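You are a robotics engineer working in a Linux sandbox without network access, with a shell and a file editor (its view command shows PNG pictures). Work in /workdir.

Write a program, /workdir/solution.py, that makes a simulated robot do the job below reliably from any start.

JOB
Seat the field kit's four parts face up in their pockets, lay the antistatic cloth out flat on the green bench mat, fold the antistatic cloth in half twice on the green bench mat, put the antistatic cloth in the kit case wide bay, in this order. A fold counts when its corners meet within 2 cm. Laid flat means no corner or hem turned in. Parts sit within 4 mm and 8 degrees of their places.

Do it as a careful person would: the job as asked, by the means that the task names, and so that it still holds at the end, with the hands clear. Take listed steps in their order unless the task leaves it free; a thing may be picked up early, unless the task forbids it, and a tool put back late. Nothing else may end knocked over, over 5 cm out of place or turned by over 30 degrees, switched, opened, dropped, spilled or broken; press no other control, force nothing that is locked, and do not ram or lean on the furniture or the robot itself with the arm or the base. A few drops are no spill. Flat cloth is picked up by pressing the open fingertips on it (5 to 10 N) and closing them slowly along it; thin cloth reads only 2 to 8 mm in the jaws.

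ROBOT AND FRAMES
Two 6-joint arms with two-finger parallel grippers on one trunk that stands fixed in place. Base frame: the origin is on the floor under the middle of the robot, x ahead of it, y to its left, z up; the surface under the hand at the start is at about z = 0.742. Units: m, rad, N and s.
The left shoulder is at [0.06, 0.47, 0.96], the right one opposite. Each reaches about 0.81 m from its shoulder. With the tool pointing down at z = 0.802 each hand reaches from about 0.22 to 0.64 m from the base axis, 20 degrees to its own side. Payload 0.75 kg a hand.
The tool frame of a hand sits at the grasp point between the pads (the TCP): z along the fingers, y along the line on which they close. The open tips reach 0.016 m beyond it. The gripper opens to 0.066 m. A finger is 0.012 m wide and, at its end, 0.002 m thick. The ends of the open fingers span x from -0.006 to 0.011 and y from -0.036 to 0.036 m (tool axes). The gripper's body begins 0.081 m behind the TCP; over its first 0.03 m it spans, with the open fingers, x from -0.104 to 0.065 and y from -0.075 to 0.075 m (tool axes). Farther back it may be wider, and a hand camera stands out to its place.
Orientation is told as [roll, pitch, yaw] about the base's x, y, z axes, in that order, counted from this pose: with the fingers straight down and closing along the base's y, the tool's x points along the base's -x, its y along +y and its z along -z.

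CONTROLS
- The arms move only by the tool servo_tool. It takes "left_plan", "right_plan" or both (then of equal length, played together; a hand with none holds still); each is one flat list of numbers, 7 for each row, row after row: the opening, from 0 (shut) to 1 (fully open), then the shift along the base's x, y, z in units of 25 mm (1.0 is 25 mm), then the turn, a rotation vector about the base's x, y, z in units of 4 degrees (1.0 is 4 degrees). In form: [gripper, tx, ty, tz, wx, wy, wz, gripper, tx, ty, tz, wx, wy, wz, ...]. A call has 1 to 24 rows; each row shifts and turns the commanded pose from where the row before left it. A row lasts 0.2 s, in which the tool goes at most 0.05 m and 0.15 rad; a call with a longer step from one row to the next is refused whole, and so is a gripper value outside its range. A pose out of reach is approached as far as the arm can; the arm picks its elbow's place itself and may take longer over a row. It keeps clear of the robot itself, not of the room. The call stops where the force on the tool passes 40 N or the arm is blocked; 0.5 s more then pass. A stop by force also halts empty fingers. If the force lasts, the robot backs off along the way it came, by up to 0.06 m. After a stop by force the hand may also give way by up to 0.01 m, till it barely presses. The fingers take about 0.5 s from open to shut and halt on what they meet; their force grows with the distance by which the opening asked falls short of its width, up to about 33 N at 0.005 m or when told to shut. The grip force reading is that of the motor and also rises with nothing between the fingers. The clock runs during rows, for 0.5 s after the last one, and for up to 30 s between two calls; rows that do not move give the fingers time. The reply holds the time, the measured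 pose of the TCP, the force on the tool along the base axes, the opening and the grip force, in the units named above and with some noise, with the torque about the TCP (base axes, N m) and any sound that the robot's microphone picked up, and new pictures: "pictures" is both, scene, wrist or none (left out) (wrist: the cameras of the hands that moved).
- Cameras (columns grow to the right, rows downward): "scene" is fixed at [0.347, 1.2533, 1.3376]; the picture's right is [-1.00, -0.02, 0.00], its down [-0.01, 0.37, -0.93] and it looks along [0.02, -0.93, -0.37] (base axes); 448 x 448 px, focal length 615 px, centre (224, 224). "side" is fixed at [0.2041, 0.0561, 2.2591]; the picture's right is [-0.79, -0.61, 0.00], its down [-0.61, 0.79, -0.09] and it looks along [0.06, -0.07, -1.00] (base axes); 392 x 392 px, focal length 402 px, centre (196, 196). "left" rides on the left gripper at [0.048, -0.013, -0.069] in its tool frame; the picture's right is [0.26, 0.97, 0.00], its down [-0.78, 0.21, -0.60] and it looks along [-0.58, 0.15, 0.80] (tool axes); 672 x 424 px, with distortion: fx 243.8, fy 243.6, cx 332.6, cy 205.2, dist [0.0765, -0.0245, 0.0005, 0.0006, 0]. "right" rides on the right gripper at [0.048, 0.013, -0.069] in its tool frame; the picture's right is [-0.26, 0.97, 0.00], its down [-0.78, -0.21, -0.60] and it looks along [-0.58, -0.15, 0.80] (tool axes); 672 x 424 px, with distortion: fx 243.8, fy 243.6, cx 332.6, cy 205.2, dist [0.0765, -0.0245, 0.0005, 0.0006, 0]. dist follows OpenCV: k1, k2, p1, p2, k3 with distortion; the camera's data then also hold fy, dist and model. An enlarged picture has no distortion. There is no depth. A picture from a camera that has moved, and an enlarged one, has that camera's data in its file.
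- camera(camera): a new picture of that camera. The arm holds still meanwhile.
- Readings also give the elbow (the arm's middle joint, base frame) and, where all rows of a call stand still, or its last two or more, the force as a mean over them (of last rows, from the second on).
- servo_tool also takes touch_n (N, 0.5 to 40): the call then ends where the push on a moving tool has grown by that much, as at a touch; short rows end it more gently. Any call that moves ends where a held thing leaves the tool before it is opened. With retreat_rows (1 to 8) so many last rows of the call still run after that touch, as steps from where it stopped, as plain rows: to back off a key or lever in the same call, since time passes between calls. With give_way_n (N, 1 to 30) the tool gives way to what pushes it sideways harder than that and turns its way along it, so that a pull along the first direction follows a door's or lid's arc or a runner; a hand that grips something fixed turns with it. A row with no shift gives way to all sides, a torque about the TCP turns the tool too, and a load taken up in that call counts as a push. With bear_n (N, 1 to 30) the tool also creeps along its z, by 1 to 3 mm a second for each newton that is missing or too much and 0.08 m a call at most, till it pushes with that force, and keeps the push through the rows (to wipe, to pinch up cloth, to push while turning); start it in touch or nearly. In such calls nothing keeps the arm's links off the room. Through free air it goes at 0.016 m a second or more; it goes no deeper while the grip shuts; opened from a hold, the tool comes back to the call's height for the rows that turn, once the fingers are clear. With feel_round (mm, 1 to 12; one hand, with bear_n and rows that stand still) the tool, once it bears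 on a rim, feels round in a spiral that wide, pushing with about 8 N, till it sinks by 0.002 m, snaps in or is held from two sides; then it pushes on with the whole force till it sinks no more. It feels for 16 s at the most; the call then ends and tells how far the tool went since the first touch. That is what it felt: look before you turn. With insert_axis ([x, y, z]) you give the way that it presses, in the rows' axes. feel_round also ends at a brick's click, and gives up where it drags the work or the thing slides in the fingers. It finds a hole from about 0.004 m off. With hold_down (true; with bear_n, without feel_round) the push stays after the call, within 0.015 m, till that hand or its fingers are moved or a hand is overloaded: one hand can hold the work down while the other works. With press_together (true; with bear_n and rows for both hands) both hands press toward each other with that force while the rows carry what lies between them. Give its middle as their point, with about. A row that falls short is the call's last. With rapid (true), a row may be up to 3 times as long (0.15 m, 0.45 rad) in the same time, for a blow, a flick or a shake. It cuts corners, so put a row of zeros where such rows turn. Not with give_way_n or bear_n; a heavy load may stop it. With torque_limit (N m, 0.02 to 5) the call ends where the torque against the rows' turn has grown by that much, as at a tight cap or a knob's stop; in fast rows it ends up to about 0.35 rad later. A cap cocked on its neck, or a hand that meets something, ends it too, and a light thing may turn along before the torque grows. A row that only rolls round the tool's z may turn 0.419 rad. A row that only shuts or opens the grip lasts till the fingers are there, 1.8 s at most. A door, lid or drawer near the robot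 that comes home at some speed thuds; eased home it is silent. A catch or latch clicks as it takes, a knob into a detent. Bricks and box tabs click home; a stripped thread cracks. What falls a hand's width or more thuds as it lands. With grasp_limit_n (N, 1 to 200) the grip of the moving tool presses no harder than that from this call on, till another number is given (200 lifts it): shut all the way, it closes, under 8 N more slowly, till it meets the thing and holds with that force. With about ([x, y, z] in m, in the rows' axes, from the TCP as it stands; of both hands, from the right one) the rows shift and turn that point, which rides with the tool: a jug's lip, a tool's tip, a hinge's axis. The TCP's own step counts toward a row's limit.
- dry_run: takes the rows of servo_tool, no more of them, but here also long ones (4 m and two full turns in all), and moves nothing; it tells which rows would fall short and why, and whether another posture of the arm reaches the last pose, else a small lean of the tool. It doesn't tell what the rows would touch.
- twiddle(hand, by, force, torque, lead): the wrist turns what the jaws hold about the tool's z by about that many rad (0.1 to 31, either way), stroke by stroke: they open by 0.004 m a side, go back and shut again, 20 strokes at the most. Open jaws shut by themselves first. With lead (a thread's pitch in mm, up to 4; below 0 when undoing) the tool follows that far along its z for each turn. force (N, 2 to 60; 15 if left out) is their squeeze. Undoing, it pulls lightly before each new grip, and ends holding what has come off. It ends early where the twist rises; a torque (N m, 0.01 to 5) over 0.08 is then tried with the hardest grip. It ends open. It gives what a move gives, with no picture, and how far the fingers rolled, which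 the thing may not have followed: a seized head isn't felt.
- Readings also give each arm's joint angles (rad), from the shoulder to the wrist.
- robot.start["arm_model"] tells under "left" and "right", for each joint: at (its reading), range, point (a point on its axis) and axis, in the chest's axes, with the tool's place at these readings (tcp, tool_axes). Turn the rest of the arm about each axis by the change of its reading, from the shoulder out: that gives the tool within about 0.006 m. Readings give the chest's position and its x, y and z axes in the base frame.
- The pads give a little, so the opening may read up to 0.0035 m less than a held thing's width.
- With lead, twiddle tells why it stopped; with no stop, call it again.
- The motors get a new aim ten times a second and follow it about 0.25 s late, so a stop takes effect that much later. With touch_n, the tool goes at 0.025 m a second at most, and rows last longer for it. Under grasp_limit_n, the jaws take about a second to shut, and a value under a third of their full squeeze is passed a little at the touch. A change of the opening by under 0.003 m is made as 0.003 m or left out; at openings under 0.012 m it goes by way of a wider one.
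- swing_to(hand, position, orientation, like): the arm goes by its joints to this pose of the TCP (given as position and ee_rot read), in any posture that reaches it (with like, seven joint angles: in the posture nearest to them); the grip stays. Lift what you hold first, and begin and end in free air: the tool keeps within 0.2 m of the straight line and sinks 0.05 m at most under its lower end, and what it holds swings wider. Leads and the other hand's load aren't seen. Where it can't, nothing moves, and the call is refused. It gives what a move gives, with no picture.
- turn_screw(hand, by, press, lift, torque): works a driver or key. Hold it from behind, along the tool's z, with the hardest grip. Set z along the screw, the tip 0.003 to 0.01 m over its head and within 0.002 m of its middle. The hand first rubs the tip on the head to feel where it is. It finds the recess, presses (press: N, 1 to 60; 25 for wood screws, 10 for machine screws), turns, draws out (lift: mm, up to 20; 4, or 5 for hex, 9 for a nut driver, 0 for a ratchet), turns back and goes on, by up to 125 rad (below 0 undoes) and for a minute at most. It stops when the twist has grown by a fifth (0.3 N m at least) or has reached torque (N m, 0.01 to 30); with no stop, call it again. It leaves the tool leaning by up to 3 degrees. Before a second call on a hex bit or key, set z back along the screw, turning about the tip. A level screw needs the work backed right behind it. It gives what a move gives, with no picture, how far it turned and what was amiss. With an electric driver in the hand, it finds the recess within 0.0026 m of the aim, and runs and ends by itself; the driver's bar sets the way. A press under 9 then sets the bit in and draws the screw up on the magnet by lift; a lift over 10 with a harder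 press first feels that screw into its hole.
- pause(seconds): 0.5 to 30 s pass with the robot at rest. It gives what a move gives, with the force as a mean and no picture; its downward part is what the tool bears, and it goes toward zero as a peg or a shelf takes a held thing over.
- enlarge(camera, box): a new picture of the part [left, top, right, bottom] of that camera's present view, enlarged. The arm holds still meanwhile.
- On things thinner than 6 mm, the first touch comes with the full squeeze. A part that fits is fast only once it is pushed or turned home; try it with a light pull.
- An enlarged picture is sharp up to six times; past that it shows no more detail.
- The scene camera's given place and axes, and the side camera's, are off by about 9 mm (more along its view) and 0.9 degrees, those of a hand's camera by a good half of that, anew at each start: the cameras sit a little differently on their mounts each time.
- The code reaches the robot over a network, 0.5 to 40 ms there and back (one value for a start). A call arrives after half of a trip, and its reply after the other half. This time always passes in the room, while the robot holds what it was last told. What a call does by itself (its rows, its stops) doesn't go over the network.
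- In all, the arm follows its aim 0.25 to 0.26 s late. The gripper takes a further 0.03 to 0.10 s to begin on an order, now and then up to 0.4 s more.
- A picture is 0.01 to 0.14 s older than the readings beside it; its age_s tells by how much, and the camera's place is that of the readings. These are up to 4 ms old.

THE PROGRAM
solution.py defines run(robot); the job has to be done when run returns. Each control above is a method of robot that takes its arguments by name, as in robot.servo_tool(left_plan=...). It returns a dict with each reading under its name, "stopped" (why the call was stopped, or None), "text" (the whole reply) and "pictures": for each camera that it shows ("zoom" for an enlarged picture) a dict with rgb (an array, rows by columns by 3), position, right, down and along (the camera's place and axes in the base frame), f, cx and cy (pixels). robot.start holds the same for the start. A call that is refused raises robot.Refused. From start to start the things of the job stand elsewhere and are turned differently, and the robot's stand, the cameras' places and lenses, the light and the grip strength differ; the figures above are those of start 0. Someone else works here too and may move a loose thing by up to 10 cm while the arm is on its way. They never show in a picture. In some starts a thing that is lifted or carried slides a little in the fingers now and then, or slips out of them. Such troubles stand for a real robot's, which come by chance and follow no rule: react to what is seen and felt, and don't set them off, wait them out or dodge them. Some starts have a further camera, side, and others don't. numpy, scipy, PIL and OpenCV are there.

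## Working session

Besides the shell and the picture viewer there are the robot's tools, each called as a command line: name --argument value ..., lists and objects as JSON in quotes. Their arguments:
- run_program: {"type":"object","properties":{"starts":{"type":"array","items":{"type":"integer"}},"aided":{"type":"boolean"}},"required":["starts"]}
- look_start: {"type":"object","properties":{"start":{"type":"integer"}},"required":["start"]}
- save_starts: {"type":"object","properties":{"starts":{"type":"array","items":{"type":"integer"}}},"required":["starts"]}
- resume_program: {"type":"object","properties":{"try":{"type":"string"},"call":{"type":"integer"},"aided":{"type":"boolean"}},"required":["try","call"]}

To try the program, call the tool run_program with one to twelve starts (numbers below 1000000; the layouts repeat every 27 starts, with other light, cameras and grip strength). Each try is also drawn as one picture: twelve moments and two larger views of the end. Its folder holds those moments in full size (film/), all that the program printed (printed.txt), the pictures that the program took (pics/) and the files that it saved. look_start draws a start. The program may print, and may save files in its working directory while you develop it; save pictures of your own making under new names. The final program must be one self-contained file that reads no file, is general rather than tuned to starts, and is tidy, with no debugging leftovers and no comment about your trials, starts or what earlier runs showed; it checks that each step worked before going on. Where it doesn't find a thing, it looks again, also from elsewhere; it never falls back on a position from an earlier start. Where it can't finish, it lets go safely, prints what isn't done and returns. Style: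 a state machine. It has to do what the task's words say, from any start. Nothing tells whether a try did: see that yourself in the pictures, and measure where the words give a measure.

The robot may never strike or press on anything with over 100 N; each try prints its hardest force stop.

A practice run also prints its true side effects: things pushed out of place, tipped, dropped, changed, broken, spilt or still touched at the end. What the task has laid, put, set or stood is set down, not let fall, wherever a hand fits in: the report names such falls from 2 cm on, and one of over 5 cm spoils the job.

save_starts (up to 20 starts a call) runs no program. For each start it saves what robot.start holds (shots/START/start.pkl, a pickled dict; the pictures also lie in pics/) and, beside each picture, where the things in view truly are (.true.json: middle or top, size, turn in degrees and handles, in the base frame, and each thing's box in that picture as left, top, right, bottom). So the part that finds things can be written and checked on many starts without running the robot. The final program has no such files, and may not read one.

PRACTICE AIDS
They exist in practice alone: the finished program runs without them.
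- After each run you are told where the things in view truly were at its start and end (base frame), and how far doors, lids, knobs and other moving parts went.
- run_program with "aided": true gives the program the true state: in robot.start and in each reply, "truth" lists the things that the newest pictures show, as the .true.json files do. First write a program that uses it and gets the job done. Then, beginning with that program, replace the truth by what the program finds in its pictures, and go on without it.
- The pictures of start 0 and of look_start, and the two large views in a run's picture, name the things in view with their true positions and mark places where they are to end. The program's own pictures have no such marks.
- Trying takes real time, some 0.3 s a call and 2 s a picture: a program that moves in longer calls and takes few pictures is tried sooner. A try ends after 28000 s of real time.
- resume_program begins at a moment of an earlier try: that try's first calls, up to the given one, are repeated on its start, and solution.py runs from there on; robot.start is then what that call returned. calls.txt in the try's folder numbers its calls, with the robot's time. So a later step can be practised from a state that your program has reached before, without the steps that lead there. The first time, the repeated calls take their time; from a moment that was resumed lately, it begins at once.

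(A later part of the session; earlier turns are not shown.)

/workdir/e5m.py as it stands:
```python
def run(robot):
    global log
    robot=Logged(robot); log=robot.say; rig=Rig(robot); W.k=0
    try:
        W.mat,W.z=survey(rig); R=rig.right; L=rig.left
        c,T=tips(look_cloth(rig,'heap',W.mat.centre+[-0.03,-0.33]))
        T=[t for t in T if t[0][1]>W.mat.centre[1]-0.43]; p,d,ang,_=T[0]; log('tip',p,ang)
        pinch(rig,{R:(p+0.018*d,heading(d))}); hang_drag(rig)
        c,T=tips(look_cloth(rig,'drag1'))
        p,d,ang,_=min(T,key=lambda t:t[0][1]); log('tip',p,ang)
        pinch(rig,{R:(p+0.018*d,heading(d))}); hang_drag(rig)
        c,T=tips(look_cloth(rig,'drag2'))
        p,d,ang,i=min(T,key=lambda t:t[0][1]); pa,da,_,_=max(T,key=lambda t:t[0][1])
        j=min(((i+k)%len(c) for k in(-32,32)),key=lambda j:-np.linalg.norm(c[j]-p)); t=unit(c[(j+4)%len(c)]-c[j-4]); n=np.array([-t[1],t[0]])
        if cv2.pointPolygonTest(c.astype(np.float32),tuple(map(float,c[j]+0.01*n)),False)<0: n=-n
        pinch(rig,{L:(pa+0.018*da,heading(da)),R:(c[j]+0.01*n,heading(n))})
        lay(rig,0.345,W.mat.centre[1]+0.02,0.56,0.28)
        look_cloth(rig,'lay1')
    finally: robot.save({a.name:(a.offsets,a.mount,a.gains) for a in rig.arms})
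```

View /workdir/v/a.png

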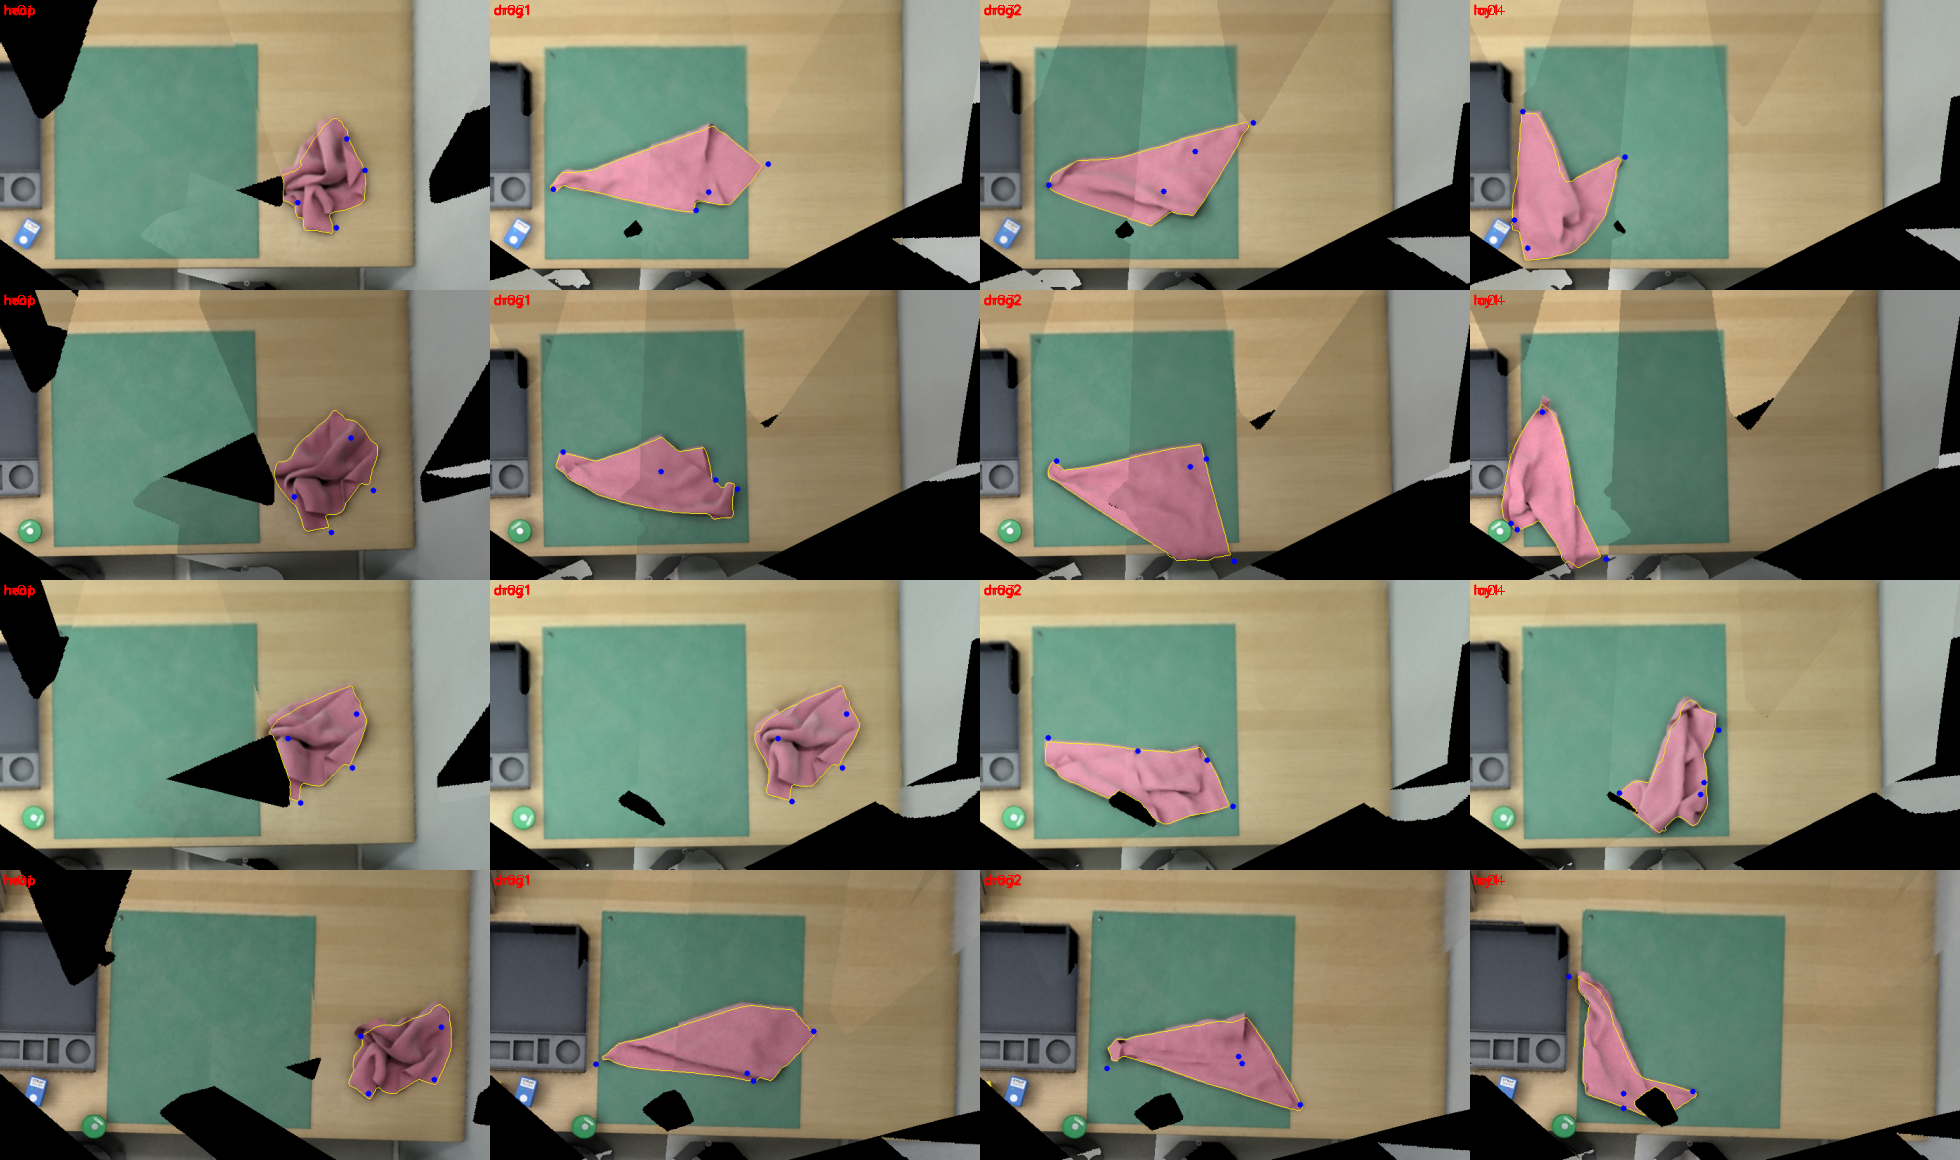

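```bash
cd /workdir; ls; ls runs; wc -l src/*.py e4.py e5.py e5m.py
```

```text
cal.pkl
cal1.py
cal2.py
cat_im.py
col.py
dev.py
e1.py
e2.py
e3.py
e4.py
e4m.py
e5.py
e5m.py
fing.py
geo.py
hys.py
lib0.py
mont.py
pics
runs
shots
solution.py
src
start0
t.py
tab.py
v
003_start0
004_start0
005_start1
005_start16
005_start2
005_start3
006_start4
006_start5
007_start1
007_start10
007_start16
007_start3
008_start0
008_start1
008_start10
008_start3
  111 src/10_geometry.py
  161 src/20_camera.py
  149 src/30_rig.py
   89 src/40_survey.py
   23 src/dev_log.py
   23 e4.py
   77 e5.py
   19 e5m.py
  652 total
```

```bash
cd /workdir; cat src/10_geometry.py src/20_camera.py
```

```text
import itertools

import cv2
import numpy as np
from scipy.ndimage import map_coordinates
from scipy.optimize import least_squares
from scipy.spatial.transform import Rotation

UP = np.array([0.0, 0.0, 1.0])
TOOL_DOWN = np.diag([-1.0, 1.0, -1.0])
TIP_LENGTH = 0.016
FULL_OPENING = 0.066


class Trouble(Exception):
    """A step went wrong; the state machine decides how to go on."""


# ---------------------------------------------------------------- geometry

def unit(v):
    return np.asarray(v, float) / (np.linalg.norm(v) + 1e-12)


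def wrap(angle, period=2 * np.pi):
    return (angle + period / 2) % period - period / 2


def heading(v):
    return float(np.arctan2(v[1], v[0]))


def direction(angle):
    return np.array([np.cos(angle), np.sin(angle)])


def at(xy, z):
    return np.array([xy[0], xy[1], z], float)


def turn(vector):
    return cv2.Rodrigues(np.asarray(vector, float).reshape(3, 1))[0]


def turn_vector(matrix):
    return Rotation.from_matrix(matrix).as_rotvec()


def about(axis, angle):
    return turn(np.eye(3)[axis] * angle)


def tool_axes(yaw, tilt=0.0):
    """Fingers down, facing along yaw, leaning forward by tilt."""
    return about(2, yaw) @ about(1, -tilt) @ TOOL_DOWN


class Frame:
    """Place and turn of a thing that lies on the bench."""

    def __init__(self, x, y, yaw):
        self.centre, self.yaw = np.array([x, y], float), float(yaw)
        self.axes = about(2, self.yaw)[:2, :2]

    def to_base(self, points):
        points = np.array(points, float)
        points[..., :2] = points[..., :2] @ self.axes.T + self.centre
        return points

    def to_local(self, points):
        points = np.array(points, float)
        points[..., :2] = (points[..., :2] - self.centre) @ self.axes
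        return points

    def numbers(self):
        return np.r_[self.centre, self.yaw]


class Kinematics:
    """One arm, elbow up. Joints: azimuth, elevation, elbow bend, forearm roll, wrist bend, tool roll."""

    FLANGE = np.array([[0.0, 0.0, 1.0], [0.0, 1.0, 0.0], [-1.0, 0.0, 0.0]])
    LOWEST = np.array([-2.9, 0.19, 0.2, -1.4, 0.12, -2.85])
    HIGHEST = np.array([2.9, 2.6, 2.75, 1.4, 2.1, 2.85])

    def __init__(self, model, chest):
        shoulder, elbow, wrist = np.array(model["point"])[[1, 3, 5]]
        self.shoulder = shoulder + chest
        self.upper = np.linalg.norm(elbow - shoulder)
        self.fore = np.linalg.norm(wrist - elbow)
        self.hand = np.linalg.norm(model["tcp"] - wrist)

    def forward(self, q):
        upper = about(2, q[0]) @ about(1, -q[1])
        fore = upper @ about(1, q[2])
        axes = fore @ about(0, q[3]) @ about(1, q[4]) @ about(0, q[5]) @ self.FLANGE
        return self.shoulder + self.upper * upper[:, 0] + self.fore * fore[:, 0] + self.hand * axes[:, 2], axes

    def inverse(self, position, axes):
        reach = position - self.hand * axes[:, 2] - self.shoulder
        cosine = (reach @ reach - self.upper ** 2 - self.fore ** 2) / (2 * self.upper * self.fore)
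        bend = np.arccos(np.clip(cosine, -1, 1))
        elevation = (np.arctan2(reach[2], np.hypot(*reach[:2]))
                     + np.arctan2(self.fore * np.sin(bend), self.upper + self.fore * np.cos(bend)))
        azimuth = heading(reach)
        m = (about(2, azimuth) @ about(1, bend - elevation)).T @ axes @ self.FLANGE.T
        return np.array([azimuth, elevation, bend, np.arctan2(m[1, 0], -m[2, 0]),
                         np.arccos(np.clip(m[0, 0], -1, 1)), np.arctan2(m[0, 1], m[0, 2])])

    def allows(self, q):
        return bool(np.all(q > self.LOWEST) and np.all(q < self.HIGHEST))


# ---------------------------------------------------------------- pictures

MAT_TINT = np.array([-0.38, -0.14])


class View:
    """A picture with its lens and the place it was taken from."""

    def __init__(self, picture, position, axes):
        self.rgb = np.asarray(picture["rgb"], np.float32)
        self.position, self.axes = position, axes
        self.focal = np.array([picture["f"], picture.get("fy", picture["f"])])
        self.centre = np.array([picture["cx"], picture["cy"]]) - 0.5
        self.hidden = None
        self.lens = np.array(picture.get("dist", np.zeros(5)), float)

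    def _distortion(self, x, y):
        k1, k2, p1, p2, k3 = self.lens
        r2 = np.minimum(x * x + y * y, 3.0)
        return (1 + r2 * (k1 + r2 * (k2 + r2 * k3)),
                2 * p1 * x * y + p2 * (r2 + 2 * x * x), 2 * p2 * x * y + p1 * (r2 + 2 * y * y))

    def pixels(self, points):
        local = (np.asarray(points, float) - self.position) @ self.axes
        depth = np.maximum(local[..., 2], 1e-3)
        x, y = local[..., 0] / depth, local[..., 1] / depth
        scale, dx, dy = self._distortion(x, y)
        return np.stack([x * scale + dx, y * scale + dy], -1) * self.focal + self.centre

    def rays(self, pixels):
        """Lines of sight in the camera's own axes."""
        seen = (np.asarray(pixels, float) - self.centre) / self.focal
        x, y = seen[..., 0], seen[..., 1]
        for _ in range(10):
            scale, dx, dy = self._distortion(x, y)
            x, y = (seen[..., 0] - dx) / scale, (seen[..., 1] - dy) / scale
        return np.stack([x, y, np.ones_like(x)], -1)

    def on_level(self, pixels, z):
        return meet_level(self.position, self.rays(pixels) @ self.axes.T, z)

    def inside(self, pixels, margin=0):
        rows, columns = self.rgb.shape[:2]
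        return np.all((pixels >= margin) & (pixels <= np.array([columns, rows]) - 1 - margin), -1)


def meet_level(origin, rays, z):
    return origin + rays * ((z - origin[2]) / np.minimum(rays[..., 2], -0.05))[..., None]


def sample(image, pixels):
    return map_coordinates(image, [pixels[..., 1], pixels[..., 0]], order=1, mode="nearest")


def smooth(image, sigma):
    return cv2.GaussianBlur(np.asarray(image, np.float32), (0, 0), sigma)


def disc(radius):
    return cv2.getStructuringElement(cv2.MORPH_ELLIPSE, (2 * radius + 1, 2 * radius + 1))


def grow(mask, radius):
    return cv2.dilate(mask.astype(np.uint8), disc(radius)) > 0


def shrink(mask, radius):
    return cv2.erode(mask.astype(np.uint8), disc(radius)) > 0


def blobs(mask, least_area):
    """The connected patches of a mask, largest first."""
    _, labels, stats, _ = cv2.connectedComponentsWithStats(mask.astype(np.uint8))
    order = 1 + np.argsort(-stats[1:, cv2.CC_STAT_AREA])
    return [labels == i for i in order if stats[i, cv2.CC_STAT_AREA] >= least_area]


def outline(mask):
    contours, _ = cv2.findContours(mask.astype(np.uint8), cv2.RETR_EXTERNAL, cv2.CHAIN_APPROX_NONE)
    return max(contours, key=len)[:, 0].astype(float)


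def outward(mask, points):
    down, right = np.gradient(smooth(mask, 2.0))
    normals = -np.stack([sample(right, points), sample(down, points)], -1)
    return normals / (np.linalg.norm(normals, axis=-1, keepdims=True) + 1e-9)


def sharpen(signal, points, normals, span=4.0):
    """Moves edge points along their normals to where the signal is half way through its step."""
    steps = np.arange(-span, span + 0.1, 0.5)
    values = sample(signal, points[:, None] + normals[:, None] * steps[:, None])
    share = np.clip((values - values[:, -1:]) / (values[:, :1] - values[:, -1:] + 1e-6), 0, 1)
    return points + normals * (steps[0] + (share.sum(1) - 0.5) * 0.5)[:, None]


def tints(rgb):
    """Log red and blue over green, and brightness."""
    rgb = smooth(rgb, 0.7) + 3
    return np.log(rgb[..., 0] / rgb[..., 1]), np.log(rgb[..., 2] / rgb[..., 1]), rgb.max(-1)


def mat_mask(rgb):
    red, blue, bright = tints(rgb)
    return (red < -0.17) & (red > -0.75) & (blue > red + 0.03) & (blue < 0.12) & (bright > 55)


def white_balance(pictures):
    """Channel gains that give the mat its usual tint."""
    colours = np.vstack([rgb[shrink(mat_mask(rgb), 4)] for rgb in pictures]) + 3
    if len(colours) < 2000:
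        return np.ones(3, np.float32)
    red, blue = np.exp(MAT_TINT - np.median(np.log(colours[:, [0, 2]] / colours[:, [1]]), 0))
    return np.array([red, 1, blue], np.float32)


def mat_border(view):
    """Pixels where the mat meets the wood, and a second pixel a little outside each."""
    patches = blobs(grow(shrink(mat_mask(view.rgb), 1), 1), 1500)
    if not patches:
        return np.zeros((0, 2)), np.zeros((0, 2))
    points = np.vstack([outline(patch)[::5] for patch in patches])
    normals = outward(np.any(patches, 0), points)
    red, blue, bright = tints(view.rgb)
    beyond = points + 6 * normals
    wood = ((abs(sample(red, beyond) - 0.13) < 0.13) & (abs(sample(blue, beyond) + 0.28) < 0.2)
            & (sample(bright, beyond) > 75) & view.inside(points, 8))
    points, normals = points[wood], normals[wood]
    points = sharpen(smooth(view.rgb[..., 1] - view.rgb[..., 0], 0.7), points + normals, normals, 5.0)
    return points, np.stack([-normals[:, 1], normals[:, 0]], -1)


def distance_to_path(points, path):
    start, step = path[:-1], np.diff(path, axis=0)
    share = np.clip(((points[:, None] - start) * step).sum(-1) / ((step * step).sum(-1) + 1e-12), 0, 1)
    return np.linalg.norm(points[:, None] - start - share[..., None] * step, axis=-1).min(1)


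class Chart:
    """A grid on a level plane: rows run along the base's x, columns along its y."""

    def __init__(self, low, high, z, step):
        self.low, self.z, self.step = np.array(low, float), z, step
        x, y = np.meshgrid(np.arange(low[0], high[0], step), np.arange(low[1], high[1], step), indexing="ij")
        self.points = np.stack([x, y, np.full_like(x, z)], -1)

    def draw(self, view):
        """The view as seen from straight above, and where it shows the plane at all."""
        pixels = view.pixels(self.points).astype(np.float32)
        shown = view.inside(pixels, 1) & ((self.points - view.position) @ view.axes[:, 2] > 0.02)
        if view.hidden is not None:
            shown &= cv2.remap(view.hidden.astype(np.uint8), pixels, None, cv2.INTER_NEAREST) == 0
        return cv2.remap(view.rgb, pixels, None, cv2.INTER_LINEAR), shown

    def places(self, cells):
        return self.low + np.asarray(cells, float)[..., ::-1] * self.step

    def cells(self, places):
        return ((np.asarray(places, float)[..., :2] - self.low) / self.step)[..., ::-1]
```

```bash
cd /workdir; cat src/30_rig.py src/40_survey.py src/dev_log.py
```

```text
# ---------------------------------------------------------------- arms

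class Arm:
    """One arm. Poses are those of the point between the fingertips, corrected by the calibration."""

    TIP = np.array([0.0025, 0.0, TIP_LENGTH])
    SLACK = np.array([0.002, 0.008, 0.005, 0.003, 0.004, 0.002])

    def __init__(self, name, start):
        self.name = name
        self.side = 1 if name == "left" else -1
        self.kin = Kinematics(start["arm_model"][name], np.array(start["chest position"]))
        self.offsets = np.zeros(6)
        self.trail = np.zeros(6)
        self.opening = FULL_OPENING
        self.gains = np.ones(3, np.float32)
        self.fingers = None
        self.read(start)
        position, axes = self.kin.forward(self.joints)
        eye, eye_axes = self.told_eye(start["pictures"][name])
        self.told_mount = (eye - position) @ axes, axes.T @ eye_axes
        self.mount = self.told_mount

    @staticmethod
    def told_eye(picture):
        axes = np.array([picture["right"], picture["down"], picture["along"]]).T
        return np.array(picture["position"]), Rotation.from_matrix(axes).as_matrix()

    def read(self, reply):
        axes = Rotation.from_euler("xyz", reply[self.name + "_ee_rot"]).as_matrix() @ TOOL_DOWN
        self.joints = self.kin.inverse(np.array(reply[self.name + "_position"]), axes)
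        self.gap = reply[self.name + "_finger_gap"]

    def pose(self):
        position, axes = self.kin.forward(self.joints + self.offsets)
        return position + axes @ self.TIP, axes

    def joints_for(self, tip, axes):
        return self.kin.inverse(tip - axes @ self.TIP, axes) - self.offsets

    def reaches(self, tip, axes):
        return self.kin.allows(self.joints_for(tip, axes))

    def bearing(self, point):
        return heading(np.asarray(point)[:2] - self.kin.shoulder[:2])

    def leaning(self, tip, yaw, least=0.0, most=0.8):
        """The most upright pose facing along yaw that reaches the point, or None."""
        for tilt in np.arange(least, most + 0.01, 0.05):
            if self.reaches(tip, tool_axes(yaw, tilt)):
                return tip, tool_axes(yaw, tilt)
        return None

    def joints_at(self, picture):
        eye, eye_axes = self.told_eye(picture)
        axes = eye_axes @ self.told_mount[1].T
        return self.kin.inverse(eye - axes @ self.told_mount[0], axes)

    def eye(self, joints):
        position, axes = self.kin.forward(joints + self.offsets)
        return position + axes @ self.mount[0], axes @ self.mount[1]

    def view(self, picture):
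        view = View(picture, *self.eye(self.joints_at(picture)))
        view.rgb = view.rgb * self.gains
        if self.opening == FULL_OPENING:
            view.hidden = self.fingers
        return view

    def rows(self, poses, opening):
        """Servo rows through the poses; each joint is led by the slack that it trails with."""
        joints = self.joints
        position, axes = self.kin.forward(joints + self.SLACK * self.trail)
        rows = []
        for pose in poses:
            wanted = joints if pose is None else self.joints_for(*pose)
            self.trail = np.clip(self.trail + (wanted - joints) / 0.003, -1, 1)
            joints = wanted
            next_position, next_axes = self.kin.forward(joints + self.SLACK * self.trail)
            shift, spin = next_position - position, turn_vector(next_axes @ axes.T)
            shift *= min(1, 0.049 / (np.linalg.norm(shift) + 1e-9))
            spin *= min(1, 0.148 / (np.linalg.norm(spin) + 1e-9))
            position, axes = position + shift, turn(spin) @ axes
            rows += [opening / FULL_OPENING, *(shift / 0.025), *(spin / np.radians(4))]
        return [float(value) for value in rows]


class Rig:
    """Both arms and the calls that move them."""

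    ROW_TIME = 0.2
    MOST_ROWS = 24

    def __init__(self, robot):
        self.robot = robot
        self.left, self.right = Arm("left", robot.start), Arm("right", robot.start)
        self.arms = self.left, self.right

    def play(self, poses, **options):
        """Plays equally long lists of poses (None: stand still). Returns why it stopped, or None."""
        for first in range(0, len(next(iter(poses.values()))), self.MOST_ROWS):
            plans = {arm.name + "_plan": arm.rows(path[first:first + self.MOST_ROWS], arm.opening)
                     for arm, path in poses.items()}
            reply = self.robot.servo_tool(**plans, **options)
            for arm in self.arms:
                arm.read(reply)
            if reply["stopped"]:
                return reply["stopped"]
        return None

    def move(self, paths, speed=0.18, **options):
        """Moves the given arms together through their waypoints, in straight lines."""
        poses = {arm: [] for arm in paths}
        last = {arm: arm.pose() for arm in paths}
        for goals in zip(*paths.values()):
            steps = {arm: (goal[0] - last[arm][0], turn_vector(goal[1] @ last[arm][1].T))
                     for arm, goal in zip(paths, goals)}
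            count = max(int(np.ceil(max(np.linalg.norm(shift) / (speed * self.ROW_TIME), np.linalg.norm(spin) / 0.12, 1)))
                        for shift, spin in steps.values())
            for (arm, (shift, spin)), goal in zip(steps.items(), goals):
                tip, axes = last[arm]
                poses[arm] += [(tip + shift * s, turn(spin * s) @ axes) for s in np.arange(1, count + 1) / count]
                last[arm] = goal
        return self.play(poses, **options)

    def settle(self, goals, within=0.0015, tries=5):
        """Corrects what friction leaves between the tools and their goals."""
        for _ in range(tries):
            astray = {arm: [goal] for arm, goal in goals.items() if self.miss(arm, goal) > within}
            if not astray or self.move(astray):
                break

    @staticmethod
    def miss(arm, goal):
        tip, axes = arm.pose()
        return max(np.linalg.norm(goal[0] - tip), 0.08 * np.linalg.norm(turn_vector(goal[1] @ axes.T)))

    def grip(self, openings, rows=1, **options):
        for arm, opening in openings.items():
            arm.opening = float(np.clip(opening, 0, FULL_OPENING))
        return self.play({arm: [None] * rows for arm in openings}, **options)

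    def picture(self, arm):
        return self.robot.camera(camera=arm.name)["pictures"][arm.name]

    def look(self, arm):
        return arm.view(self.picture(arm))


# ---------------------------------------------------------------- calibration

MAT_HALF = np.array([0.228, 0.218])
MAT_THICKNESS = 0.002
FINGER_EDGE = np.array([[-0.0067, 0.0, -0.004], [-0.0025, 0.0, 0.016], [0.0074, 0.0, 0.016],
                        [0.0074, 0.0016, 0.016], [0.0109, 0.0125, -0.004]])
SIDES = np.array([[1.0, 0.0], [0.0, 1.0], [-1.0, 0.0], [0.0, -1.0]])


def find_camera_mount(arm, pictures):
    """Where the hand's camera sits, from the open fingers, which stay dark in all its pictures."""
    bright = np.median([picture["rgb"].max(-1) for picture in pictures], 0).astype(np.float32)
    view = View(pictures[0], *arm.told_mount)
    fingers = blobs(bright < (np.percentile(bright, 10) + np.median(bright[:120])) / 2, 3000)[:2]
    if len(fingers) < 2:
        raise Trouble("the fingers don't show in the %s camera" % arm.name)
    arm.fingers = grow(fingers[0] | fingers[1], 4)
    fingers.sort(key=lambda mask: np.nonzero(mask)[1].mean())
    tips, edges, models = [], [], []
    for mask, side in zip(fingers, (-1, 1)):
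        edge = outline(mask)
        tips.append(edge[np.argmax(edge @ (view.pixels([0, 0, 0.06]) - np.argwhere(mask).mean(0)[::-1]))])
        edge = edge[np.linalg.norm(edge - tips[-1], axis=1) < 50]
        edges.append(sharpen(bright, edge, outward(mask, edge), 3.0))
        models.append((FINGER_EDGE + [0, arm.gap / 2, 0]) * [1, side, 1])

    def tip_errors(shift):
        return (view.pixels(np.array([model[2] for model in models]) - shift) - tips).ravel()

    def edge_errors(shift):
        return np.concatenate([distance_to_path(edge, view.pixels(model - shift)) for edge, model in zip(edges, models)])

    rough = least_squares(tip_errors, np.zeros(3), x_scale=0.001)
    fine = least_squares(edge_errors, rough.x, x_scale=0.001, loss="soft_l1")
    if np.median(fine.fun) > 1.5:
        raise Trouble("the fingers' outline in the %s camera isn't clear" % arm.name)
    return arm.told_mount[0] + fine.x


def calibrate(pictures, height):
    """Fits both arms' joint offsets and the mat's place to the mat's border in all pictures."""
    arms = list(pictures)
    seats, sightings = {}, []
    for arm in arms:
        arm.gains = white_balance([picture["rgb"].astype(np.float32) for picture in pictures[arm]])
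        seats[arm] = find_camera_mount(arm, pictures[arm])
        for picture in pictures[arm]:
            view = arm.view(picture)
            points, along = mat_border(view)
            ground = view.on_level(points, height)
            tangent = (view.on_level(points + along, height) - ground)[:, :2]
            sightings.append((arm, arm.joints_at(picture), view.rays(points), ground[:, :2],
                              np.arctan2(tangent[:, 1], tangent[:, 0])))
    ground, angles = np.vstack([s[3] for s in sightings]), np.concatenate([s[4] for s in sightings])
    if len(ground) < 200:
        raise Trouble("too little of the mat's border is seen")
    yaw = np.angle(np.exp(4j * angles).sum()) / 4
    centre = np.percentile(ground, [5, 95], axis=0).mean(0)
    sides = [np.round((s[4] - yaw) / (np.pi / 2) + 1).astype(int) % 4 for s in sightings]
    first = np.r_[centre, yaw, height, MAT_HALF, np.zeros(18)]
    spread = np.r_[1.0, 1.0, 1.0, 0.004, 0.001, 0.001, np.tile([0.02, 0.015, 0.02, 0.05, 0.04, 0.06] + [0.008] * 3, 2)]

    def apply(numbers):
        for arm, own in zip(arms, numbers[6:].reshape(2, 9)):
            arm.offsets, twist = own[:6].copy(), turn(own[6:])
            arm.mount = arm.TIP + twist @ (seats[arm] - arm.TIP), twist @ arm.told_mount[1]

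    def errors(numbers):
        apply(numbers)
        mat, found = Frame(*numbers[:3]), []
        for (arm, joints, rays, _, _), side in zip(sightings, sides):
            eye, axes = arm.eye(joints)
            points = meet_level(eye, rays @ axes.T, numbers[3])
            beyond = (mat.to_local(points)[:, :2] * SIDES[side]).sum(1) - numbers[4:6][side % 2]
            found.append(beyond * 240 / np.linalg.norm(points - eye, axis=1))
        return np.concatenate(found)

    numbers = first
    for scale in (20.0, 4.0, 1.0):
        def weighed(x):
            found = errors(x)
            return np.r_[np.sign(found) * scale * np.sqrt(np.log1p((found / scale) ** 2)), 3 * (x - first) / spread]
        numbers = least_squares(weighed, numbers, x_scale=np.minimum(spread, 0.02), max_nfev=15).x
    found = abs(errors(numbers))
    if np.mean(found < 2.0) < 0.7:
        raise Trouble("the pictures of the mat don't agree")
    return Frame(*numbers[:3]), numbers[3], np.median(found)


import pickle, time
class Logged:
    def __init__(s,robot):
        s.robot=robot; s.start=robot.start; s.Refused=robot.Refused; s.log=[('start',{},robot.start,None)]; s.truth={}; s.f=open('log.txt','w'); s.upd(robot.start); s.t=0; s.t0=time.time()
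    def upd(s,r):
        for t in r.get('truth',[]) or []: s.truth[t['name']]=t
    def __getattr__(s,name):
        def f(**kw):
            r=getattr(s.robot,name)(**kw); s.upd(r); s.t=r.get('time',s.t)
            s.log.append((name,kw,r,None))
            if r['stopped'] and 'as much as was asked' not in r['stopped']: s.say('STOP',r['stopped'][:200])
            return r
        return f
    def say(s,*a):
        with np.printoptions(precision=4,suppress=True,linewidth=200): print(len(s.log)-1,'t%.0f'%s.t,*[round(x,4) if isinstance(x,float) else x for x in a],file=s.f,flush=True)
    def save(s,extra=None):
        s.say('real',time.time()-s.t0)
        out=[]
        for n,kw,r,_ in s.log:
            r=dict(r); r['pictures']={c:dict(p,rgb=cv2.imencode('.jpg',p['rgb'],[1,97,cv2.IMWRITE_JPEG_SAMPLING_FACTOR,cv2.IMWRITE_JPEG_SAMPLING_FACTOR_444])[1]) for c,p in (r.get('pictures') or {}).items()}; out.append((n,kw,r))
        pickle.dump((out,extra),open('log.pkl','wb'))
```

```bash
cd /workdir; cat e4.py e5.py e5m.py dev.py cat_im.py
```

```text
def park(arm): return np.array([0.27,0.5*arm.side,1.05]),tool_axes(0.0)
def survey(rig):
    st=rig.robot.start; height=0.742
    pts=[]
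    for arm in rig.arms:
        v=arm.view(st['pictures'][arm.name]); pts.append(v.on_level(mat_border(v)[0],height)[:,:2])
    centre=np.percentile(np.vstack(pts),[5,95],axis=0).mean(0); log('rough mat',centre)
    pictures={}
    for arm,other in (rig.arms[::-1],rig.arms):
        pictures[arm]=[]
        for k,(radius,swing,z,twist,tilt) in enumerate([(0.38,0.1,1.29,0.0,-0.15),(0.50,0.2,1.21,-0.5,0.0),(0.42,-0.25,1.13,0.5,0.0),(0.52,-0.3,1.2,0.2,-0.1),(0.55,-0.05,1.12,-0.4,0.4),(0.45,0.15,1.1,-0.9,0.1)]):
            b=arm.bearing(centre)-arm.side*swing
            tip=at(arm.kin.shoulder[:2]+radius*direction(b),z)
            yaw=heading(centre-tip[:2])*0.5+0.5*b-arm.side*twist
            axes=tool_axes(yaw,tilt); pose=tip+axes[:,2]*(arm.kin.hand+TIP_LENGTH),axes
            paths={arm:[pose]}
            if k==0: paths[other]=[park(other)]
            rig.move(paths); rig.grip({arm:1})
            pictures[arm].append(rig.picture(arm))
    t=time.process_time()
    mat,z,e=calibrate(pictures,height); log('mat',mat.numbers(),z,e,'cpu',time.process_time()-t)
    for a in rig.arms: log(a.name,np.degrees(a.offsets).round(1),(a.mount[0]-a.told_mount[0])*1e3,a.gains)
    return mat,z
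def cloth_mask(rgb):
    red,blue,bright=tints(rgb)
    return (red>0.2)&(blue>-0.07)&(blue>0.3*red-0.25)&(bright>35),bright
def over(arm,target,back=0.24,z=1.32):
    b=arm.bearing(target); d=np.linalg.norm(np.asarray(target[:2])-arm.kin.shoulder[:2])
    r=np.clip(d-back+0.05,0.2,0.46); axes=tool_axes(b,0.0 if r>0.4 else -0.1)
    return at(arm.kin.shoulder[:2]+r*direction(b),z)+axes[:,2]*0.216,axes
class W: pass
def look_cloth(rig,tag,target=None):
    target=W.mat.centre-[0.05,0] if target is None else target
    rig.move({a:[over(a,target+[0,0.05*a.side] if a.side<0 else W.mat.centre+[-0.05,0.1])] for a in rig.arms}); rig.grip({a:FULL_OPENING for a in rig.arms})
    ch=Chart((0.2,-0.8),(0.82,0.25),W.z+0.003,0.0015); yes=no=False; best=None
    for a in rig.arms:
        v=rig.look(a); rgb,shown=ch.draw(v); m,br=cloth_mask(rgb)
        yes=yes|(m&shown); no=no|(~m&shown&(br>60))
        d=np.where(shown&(br>35),np.linalg.norm(ch.points-v.position,axis=-1),9)
        if best is None: best,im=d,rgb*shown[...,None]
        else: im=np.where((d<best)[...,None],rgb,im)
    m=blobs(grow(shrink(grow(yes&~no,2),3),1),500)[0]; c=ch.places(outline(m))
    im=np.clip(im,0,255).astype(np.uint8); cv2.polylines(im,[outline(m).astype(np.int32)],True,(255,255,0),1)
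    t=rig.robot.truth.get('antistatic cloth')
    if t:
        for i,p in enumerate(t['own_corners']): cv2.circle(im,tuple(ch.cells(p).astype(int).tolist()),4,(0,0,255),-1)
        log(tag,np.array(t['own_corners']).tolist(),t['lies_open'],t['top_z'],'area %.4f'%(cv2.contourArea(c.astype(np.float32))))
    im=im[::-1,::-1].copy(); cv2.putText(im,tag,(5,20),0,0.6,(255,0,0),2); W.k+=1
    cv2.imwrite('m%02d.png'%W.k,im[:,:,::-1])
    return c
def resample(c,step=0.003):
    c=np.vstack([c,c[:1]]); s=np.r_[0,np.cumsum(np.linalg.norm(np.diff(c,axis=0),axis=1))]; t=np.arange(0,s[-1],step)
    return np.stack([np.interp(t,s,c[:,0]),np.interp(t,s,c[:,1])],1)
def tips(c,span=0.04):
    c=resample(c); k=int(span/0.003); a=np.roll(c,k,0)-c; b=np.roll(c,-k,0)-c
    ang=np.arccos((a*b).sum(1)/np.linalg.norm(a,axis=1)/np.linalg.norm(b,axis=1)); out=[]
    for i in np.argsort(ang):
        if ang[i]>2.3: break
        d=unit(unit(a[i])+unit(b[i]))
        if cv2.pointPolygonTest(c.astype(np.float32),tuple(map(float,c[i]+0.01*d)),False)>0 and all(np.linalg.norm(c[i]-o[0])>0.03 for o in out): out.append((c[i],d,ang[i],i))
    return c,out
def face(arm,xy,line):
    b=arm.bearing(xy); yaw=b+wrap(line-b,np.pi)
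    for f in np.arange(0,1.01,0.1):
        p=arm.leaning(at(xy,W.z-0.003),yaw+(b-yaw)*f)
        if p: return p[1]
    raise Trouble('reach')
def pinch(rig,jobs,opening=0.03,force=6,steps=3):
    goal={a:(at(xy,W.z+0.004),face(a,xy,line)) for a,(xy,line) in jobs.items()}
    for a in jobs: a.opening=opening
    rig.move({a:[(g[0]+0.1*UP,g[1]),(g[0]+0.03*UP,g[1])] for a,g in goal.items()})
    rig.settle({a:(g[0]+0.025*UP,g[1]) for a,g in goal.items()},0.002,2)
    rig.move({a:[g] for a,g in goal.items()},0.06); rig.settle(goal,0.002,2)
    for a in jobs:
        rig.grip({a:opening},2,bear_n=force); log('pressed',a.name,(a.pose()[0]-goal[a][0])*1e3)
        plan=[]
        for g in np.linspace(opening,0,steps+1)[1:]: plan+=[float(g/FULL_OPENING),0,0,0,0,0,0]
        r=rig.robot.servo_tool(**{a.name+'_plan':plan},bear_n=force); a.opening=0; a.read(r); log('closed',a.name,a.gap,(a.pose()[0]-goal[a][0])*1e3)
    rig.move({a:[(g[0]+0.05*UP,g[1])] for a,g in goal.items()},0.08); log('lifted',[a.gap for a in jobs])
def carry(arm,p,yaw=None):
    b=arm.bearing(p); yaw=b if yaw is None else yaw
    for t in np.arange(0,1.5,0.05):
        R=turn(np.array([np.sin(b),-np.cos(b),0])*t)@tool_axes(yaw)
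        if arm.reaches(p,R): return p,R
    raise Trouble('reach %s %s'%(arm.name,p))
def yaw_of(arm): return heading(arm.pose()[1][:,1])-np.pi/2
def release(rig,arms):
    rig.grip({a:0.035 for a in arms},2)
    rig.move({a:[(a.pose()[0]+0.08*UP,a.pose()[1])] for a in arms},0.1)
def hang_drag(rig):
    a=rig.right; x=W.mat.centre[0]-0.08; y=W.mat.centre[1]; p=a.pose()[0]
    rig.move({a:[carry(a,at(p,W.z+0.25),yaw_of(a)),carry(a,np.array([x,y-0.42,W.z+0.47]))]}); rig.grip({a:0},2); rig.robot.camera(camera='scene'); log('hang',rig.robot.truth['antistatic cloth']['own_corners'])
    rig.move({a:[carry(a,np.array([x,y-0.42+0.5*s,W.z+0.46-0.42*s])) for s in (0.25,0.5,0.75,1)]+[carry(a,np.array([x,y+0.17,W.z+0.012]))]},0.15)
    release(rig,[a])
def lay(rig,width,yc,x1,drop=0.33):
    x0=0.24; A=rig.arms
    rig.move({a:[carry(a,at(a.pose()[0],W.z+0.2),yaw_of(a)),carry(a,np.array([x0+0.06,yc+a.side*width/2,W.z+drop+0.04]),-a.side*0.6),carry(a,np.array([x0,yc+a.side*width/2,W.z+drop]),-a.side*0.6)] for a in A},0.15)
    rig.grip({a:0 for a in A},2); rig.robot.camera(camera='scene'); log('hang2',rig.robot.truth['antistatic cloth']['own_corners'],[a.gap for a in A])
    rig.move({a:[carry(a,np.array([x0+(x1-x0)*s,yc+a.side*width/2,W.z+h]),-a.side*0.6) for s,h in((0.3,drop*0.7),(0.6,drop*0.35),(0.85,0.035),(1,0.01))] for a in A},0.12)
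    release(rig,A)
def run(robot):
    global log
    robot=Logged(robot); log=robot.say; rig=Rig(robot); W.k=0
    try:
        W.mat,W.z=survey(rig); R=rig.right; L=rig.left
        c,T=tips(look_cloth(rig,'heap',W.mat.centre+[-0.03,-0.33]))
        T=[t for t in T if t[0][1]>W.mat.centre[1]-0.43]; p,d,ang,_=T[0]; log('tip',p,ang)
        pinch(rig,{R:(p+0.018*d,heading(d))}); hang_drag(rig)
        c,T=tips(look_cloth(rig,'drag1'))
        p,d,ang,_=min(T,key=lambda t:t[0][1]); log('tip',p,ang)
        pinch(rig,{R:(p+0.018*d,heading(d))}); hang_drag(rig)
        c,T=tips(look_cloth(rig,'drag2'))
        p,d,ang,i=min(T,key=lambda t:t[0][1]); pa,da,_,_=max(T,key=lambda t:t[0][1])
        j=min(((i+k)%len(c) for k in(-32,32)),key=lambda j:-np.linalg.norm(c[j]-p)); t=unit(c[(j+4)%len(c)]-c[j-4]); n=np.array([-t[1],t[0]])
        if cv2.pointPolygonTest(c.astype(np.float32),tuple(map(float,c[j]+0.01*n)),False)<0: n=-n
        pinch(rig,{L:(pa+0.018*da,heading(da)),R:(c[j]+0.01*n,heading(n))})
        lay(rig,0.345,W.mat.centre[1]+0.02,0.56,0.28)
        look_cloth(rig,'lay1')
    finally: robot.save({a.name:(a.offsets,a.mount,a.gains) for a in rig.arms})
import glob,pickle,sys
exec(''.join(open(f).read() for f in sorted(glob.glob('/workdir/src/[0-9]*.py'))))
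np.set_printoptions(suppress=True,precision=4,linewidth=170)
class FakeRobot:
    def __init__(s,start): s.start=start
def load(run):
    L,extra=pickle.load(open(glob.glob(f'/workdir/runs/{run}')[0]+'/log.pkl','rb'))
    for n,kw,r in L:
        for p in r['pictures'].values(): p['rgb']=cv2.imdecode(p['rgb'],1)
    rig=Rig(FakeRobot(L[0][2]))
    for a in rig.arms:
        if extra and a.name in extra: a.offsets,a.mount,a.gains=extra[a.name]
    V={i:getattr(rig,kw['camera']).view(list(r['pictures'].values())[0]) for i,(n,kw,r) in enumerate(L) if n in('camera','enlarge') and kw['camera'] in('left','right')}
    return L,rig,V,extra
def ortho(v,x0,x1,y0,y1,z,res):
    X,Y=np.meshgrid(np.arange(x1,x0,-res),np.arange(y1,y0,-res),indexing='ij')
    px=v.pixels(np.stack([X,Y,np.full_like(X,z)],-1)).astype(np.float32)
    return np.clip(cv2.remap(v.rgb,px[...,0],px[...,1],cv2.INTER_CUBIC),0,255).astype(np.uint8)
def show(ims,cols,out='/workdir/v/a.png',sc=1):
    h=max(i.shape[0] for i in ims); w=max(i.shape[1] for i in ims)
    ims=[cv2.copyMakeBorder(np.clip(i,0,255).astype(np.uint8),0,h-i.shape[0]+2,0,w-i.shape[1]+2,0) for i in ims]
    while len(ims)%cols: ims.append(np.zeros_like(ims[0]))
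    m=np.vstack([np.hstack(ims[r:r+cols]) for r in range(0,len(ims),cols)])[:,:,::-1]
    cv2.imwrite(out,m if sc==1 else cv2.resize(m,None,fx=sc,fy=sc,interpolation=cv2.INTER_AREA))
import sys,cv2,numpy as np
# usage: out cols scale files...
out,cols,sc=sys.argv[1],int(sys.argv[2]),float(sys.argv[3])
ims=[]
for f in sys.argv[4:]:
    im=cv2.imread(f); im=cv2.resize(im,None,fx=sc,fy=sc,interpolation=cv2.INTER_AREA)
    cv2.putText(im,f.split('/')[-1][:-4],(3,14),0,0.45,(0,0,255),1); ims.append(im)
h=max(i.shape[0] for i in ims); w=max(i.shape[1] for i in ims)
ims=[cv2.copyMakeBorder(i,0,h-i.shape[0],0,w-i.shape[1],0) for i in ims]
while len(ims)%cols: ims.append(np.zeros_like(ims[0]))
cv2.imwrite(out,np.vstack([np.hstack(ims[r:r+cols]) for r in range(0,len(ims),cols)]))
```

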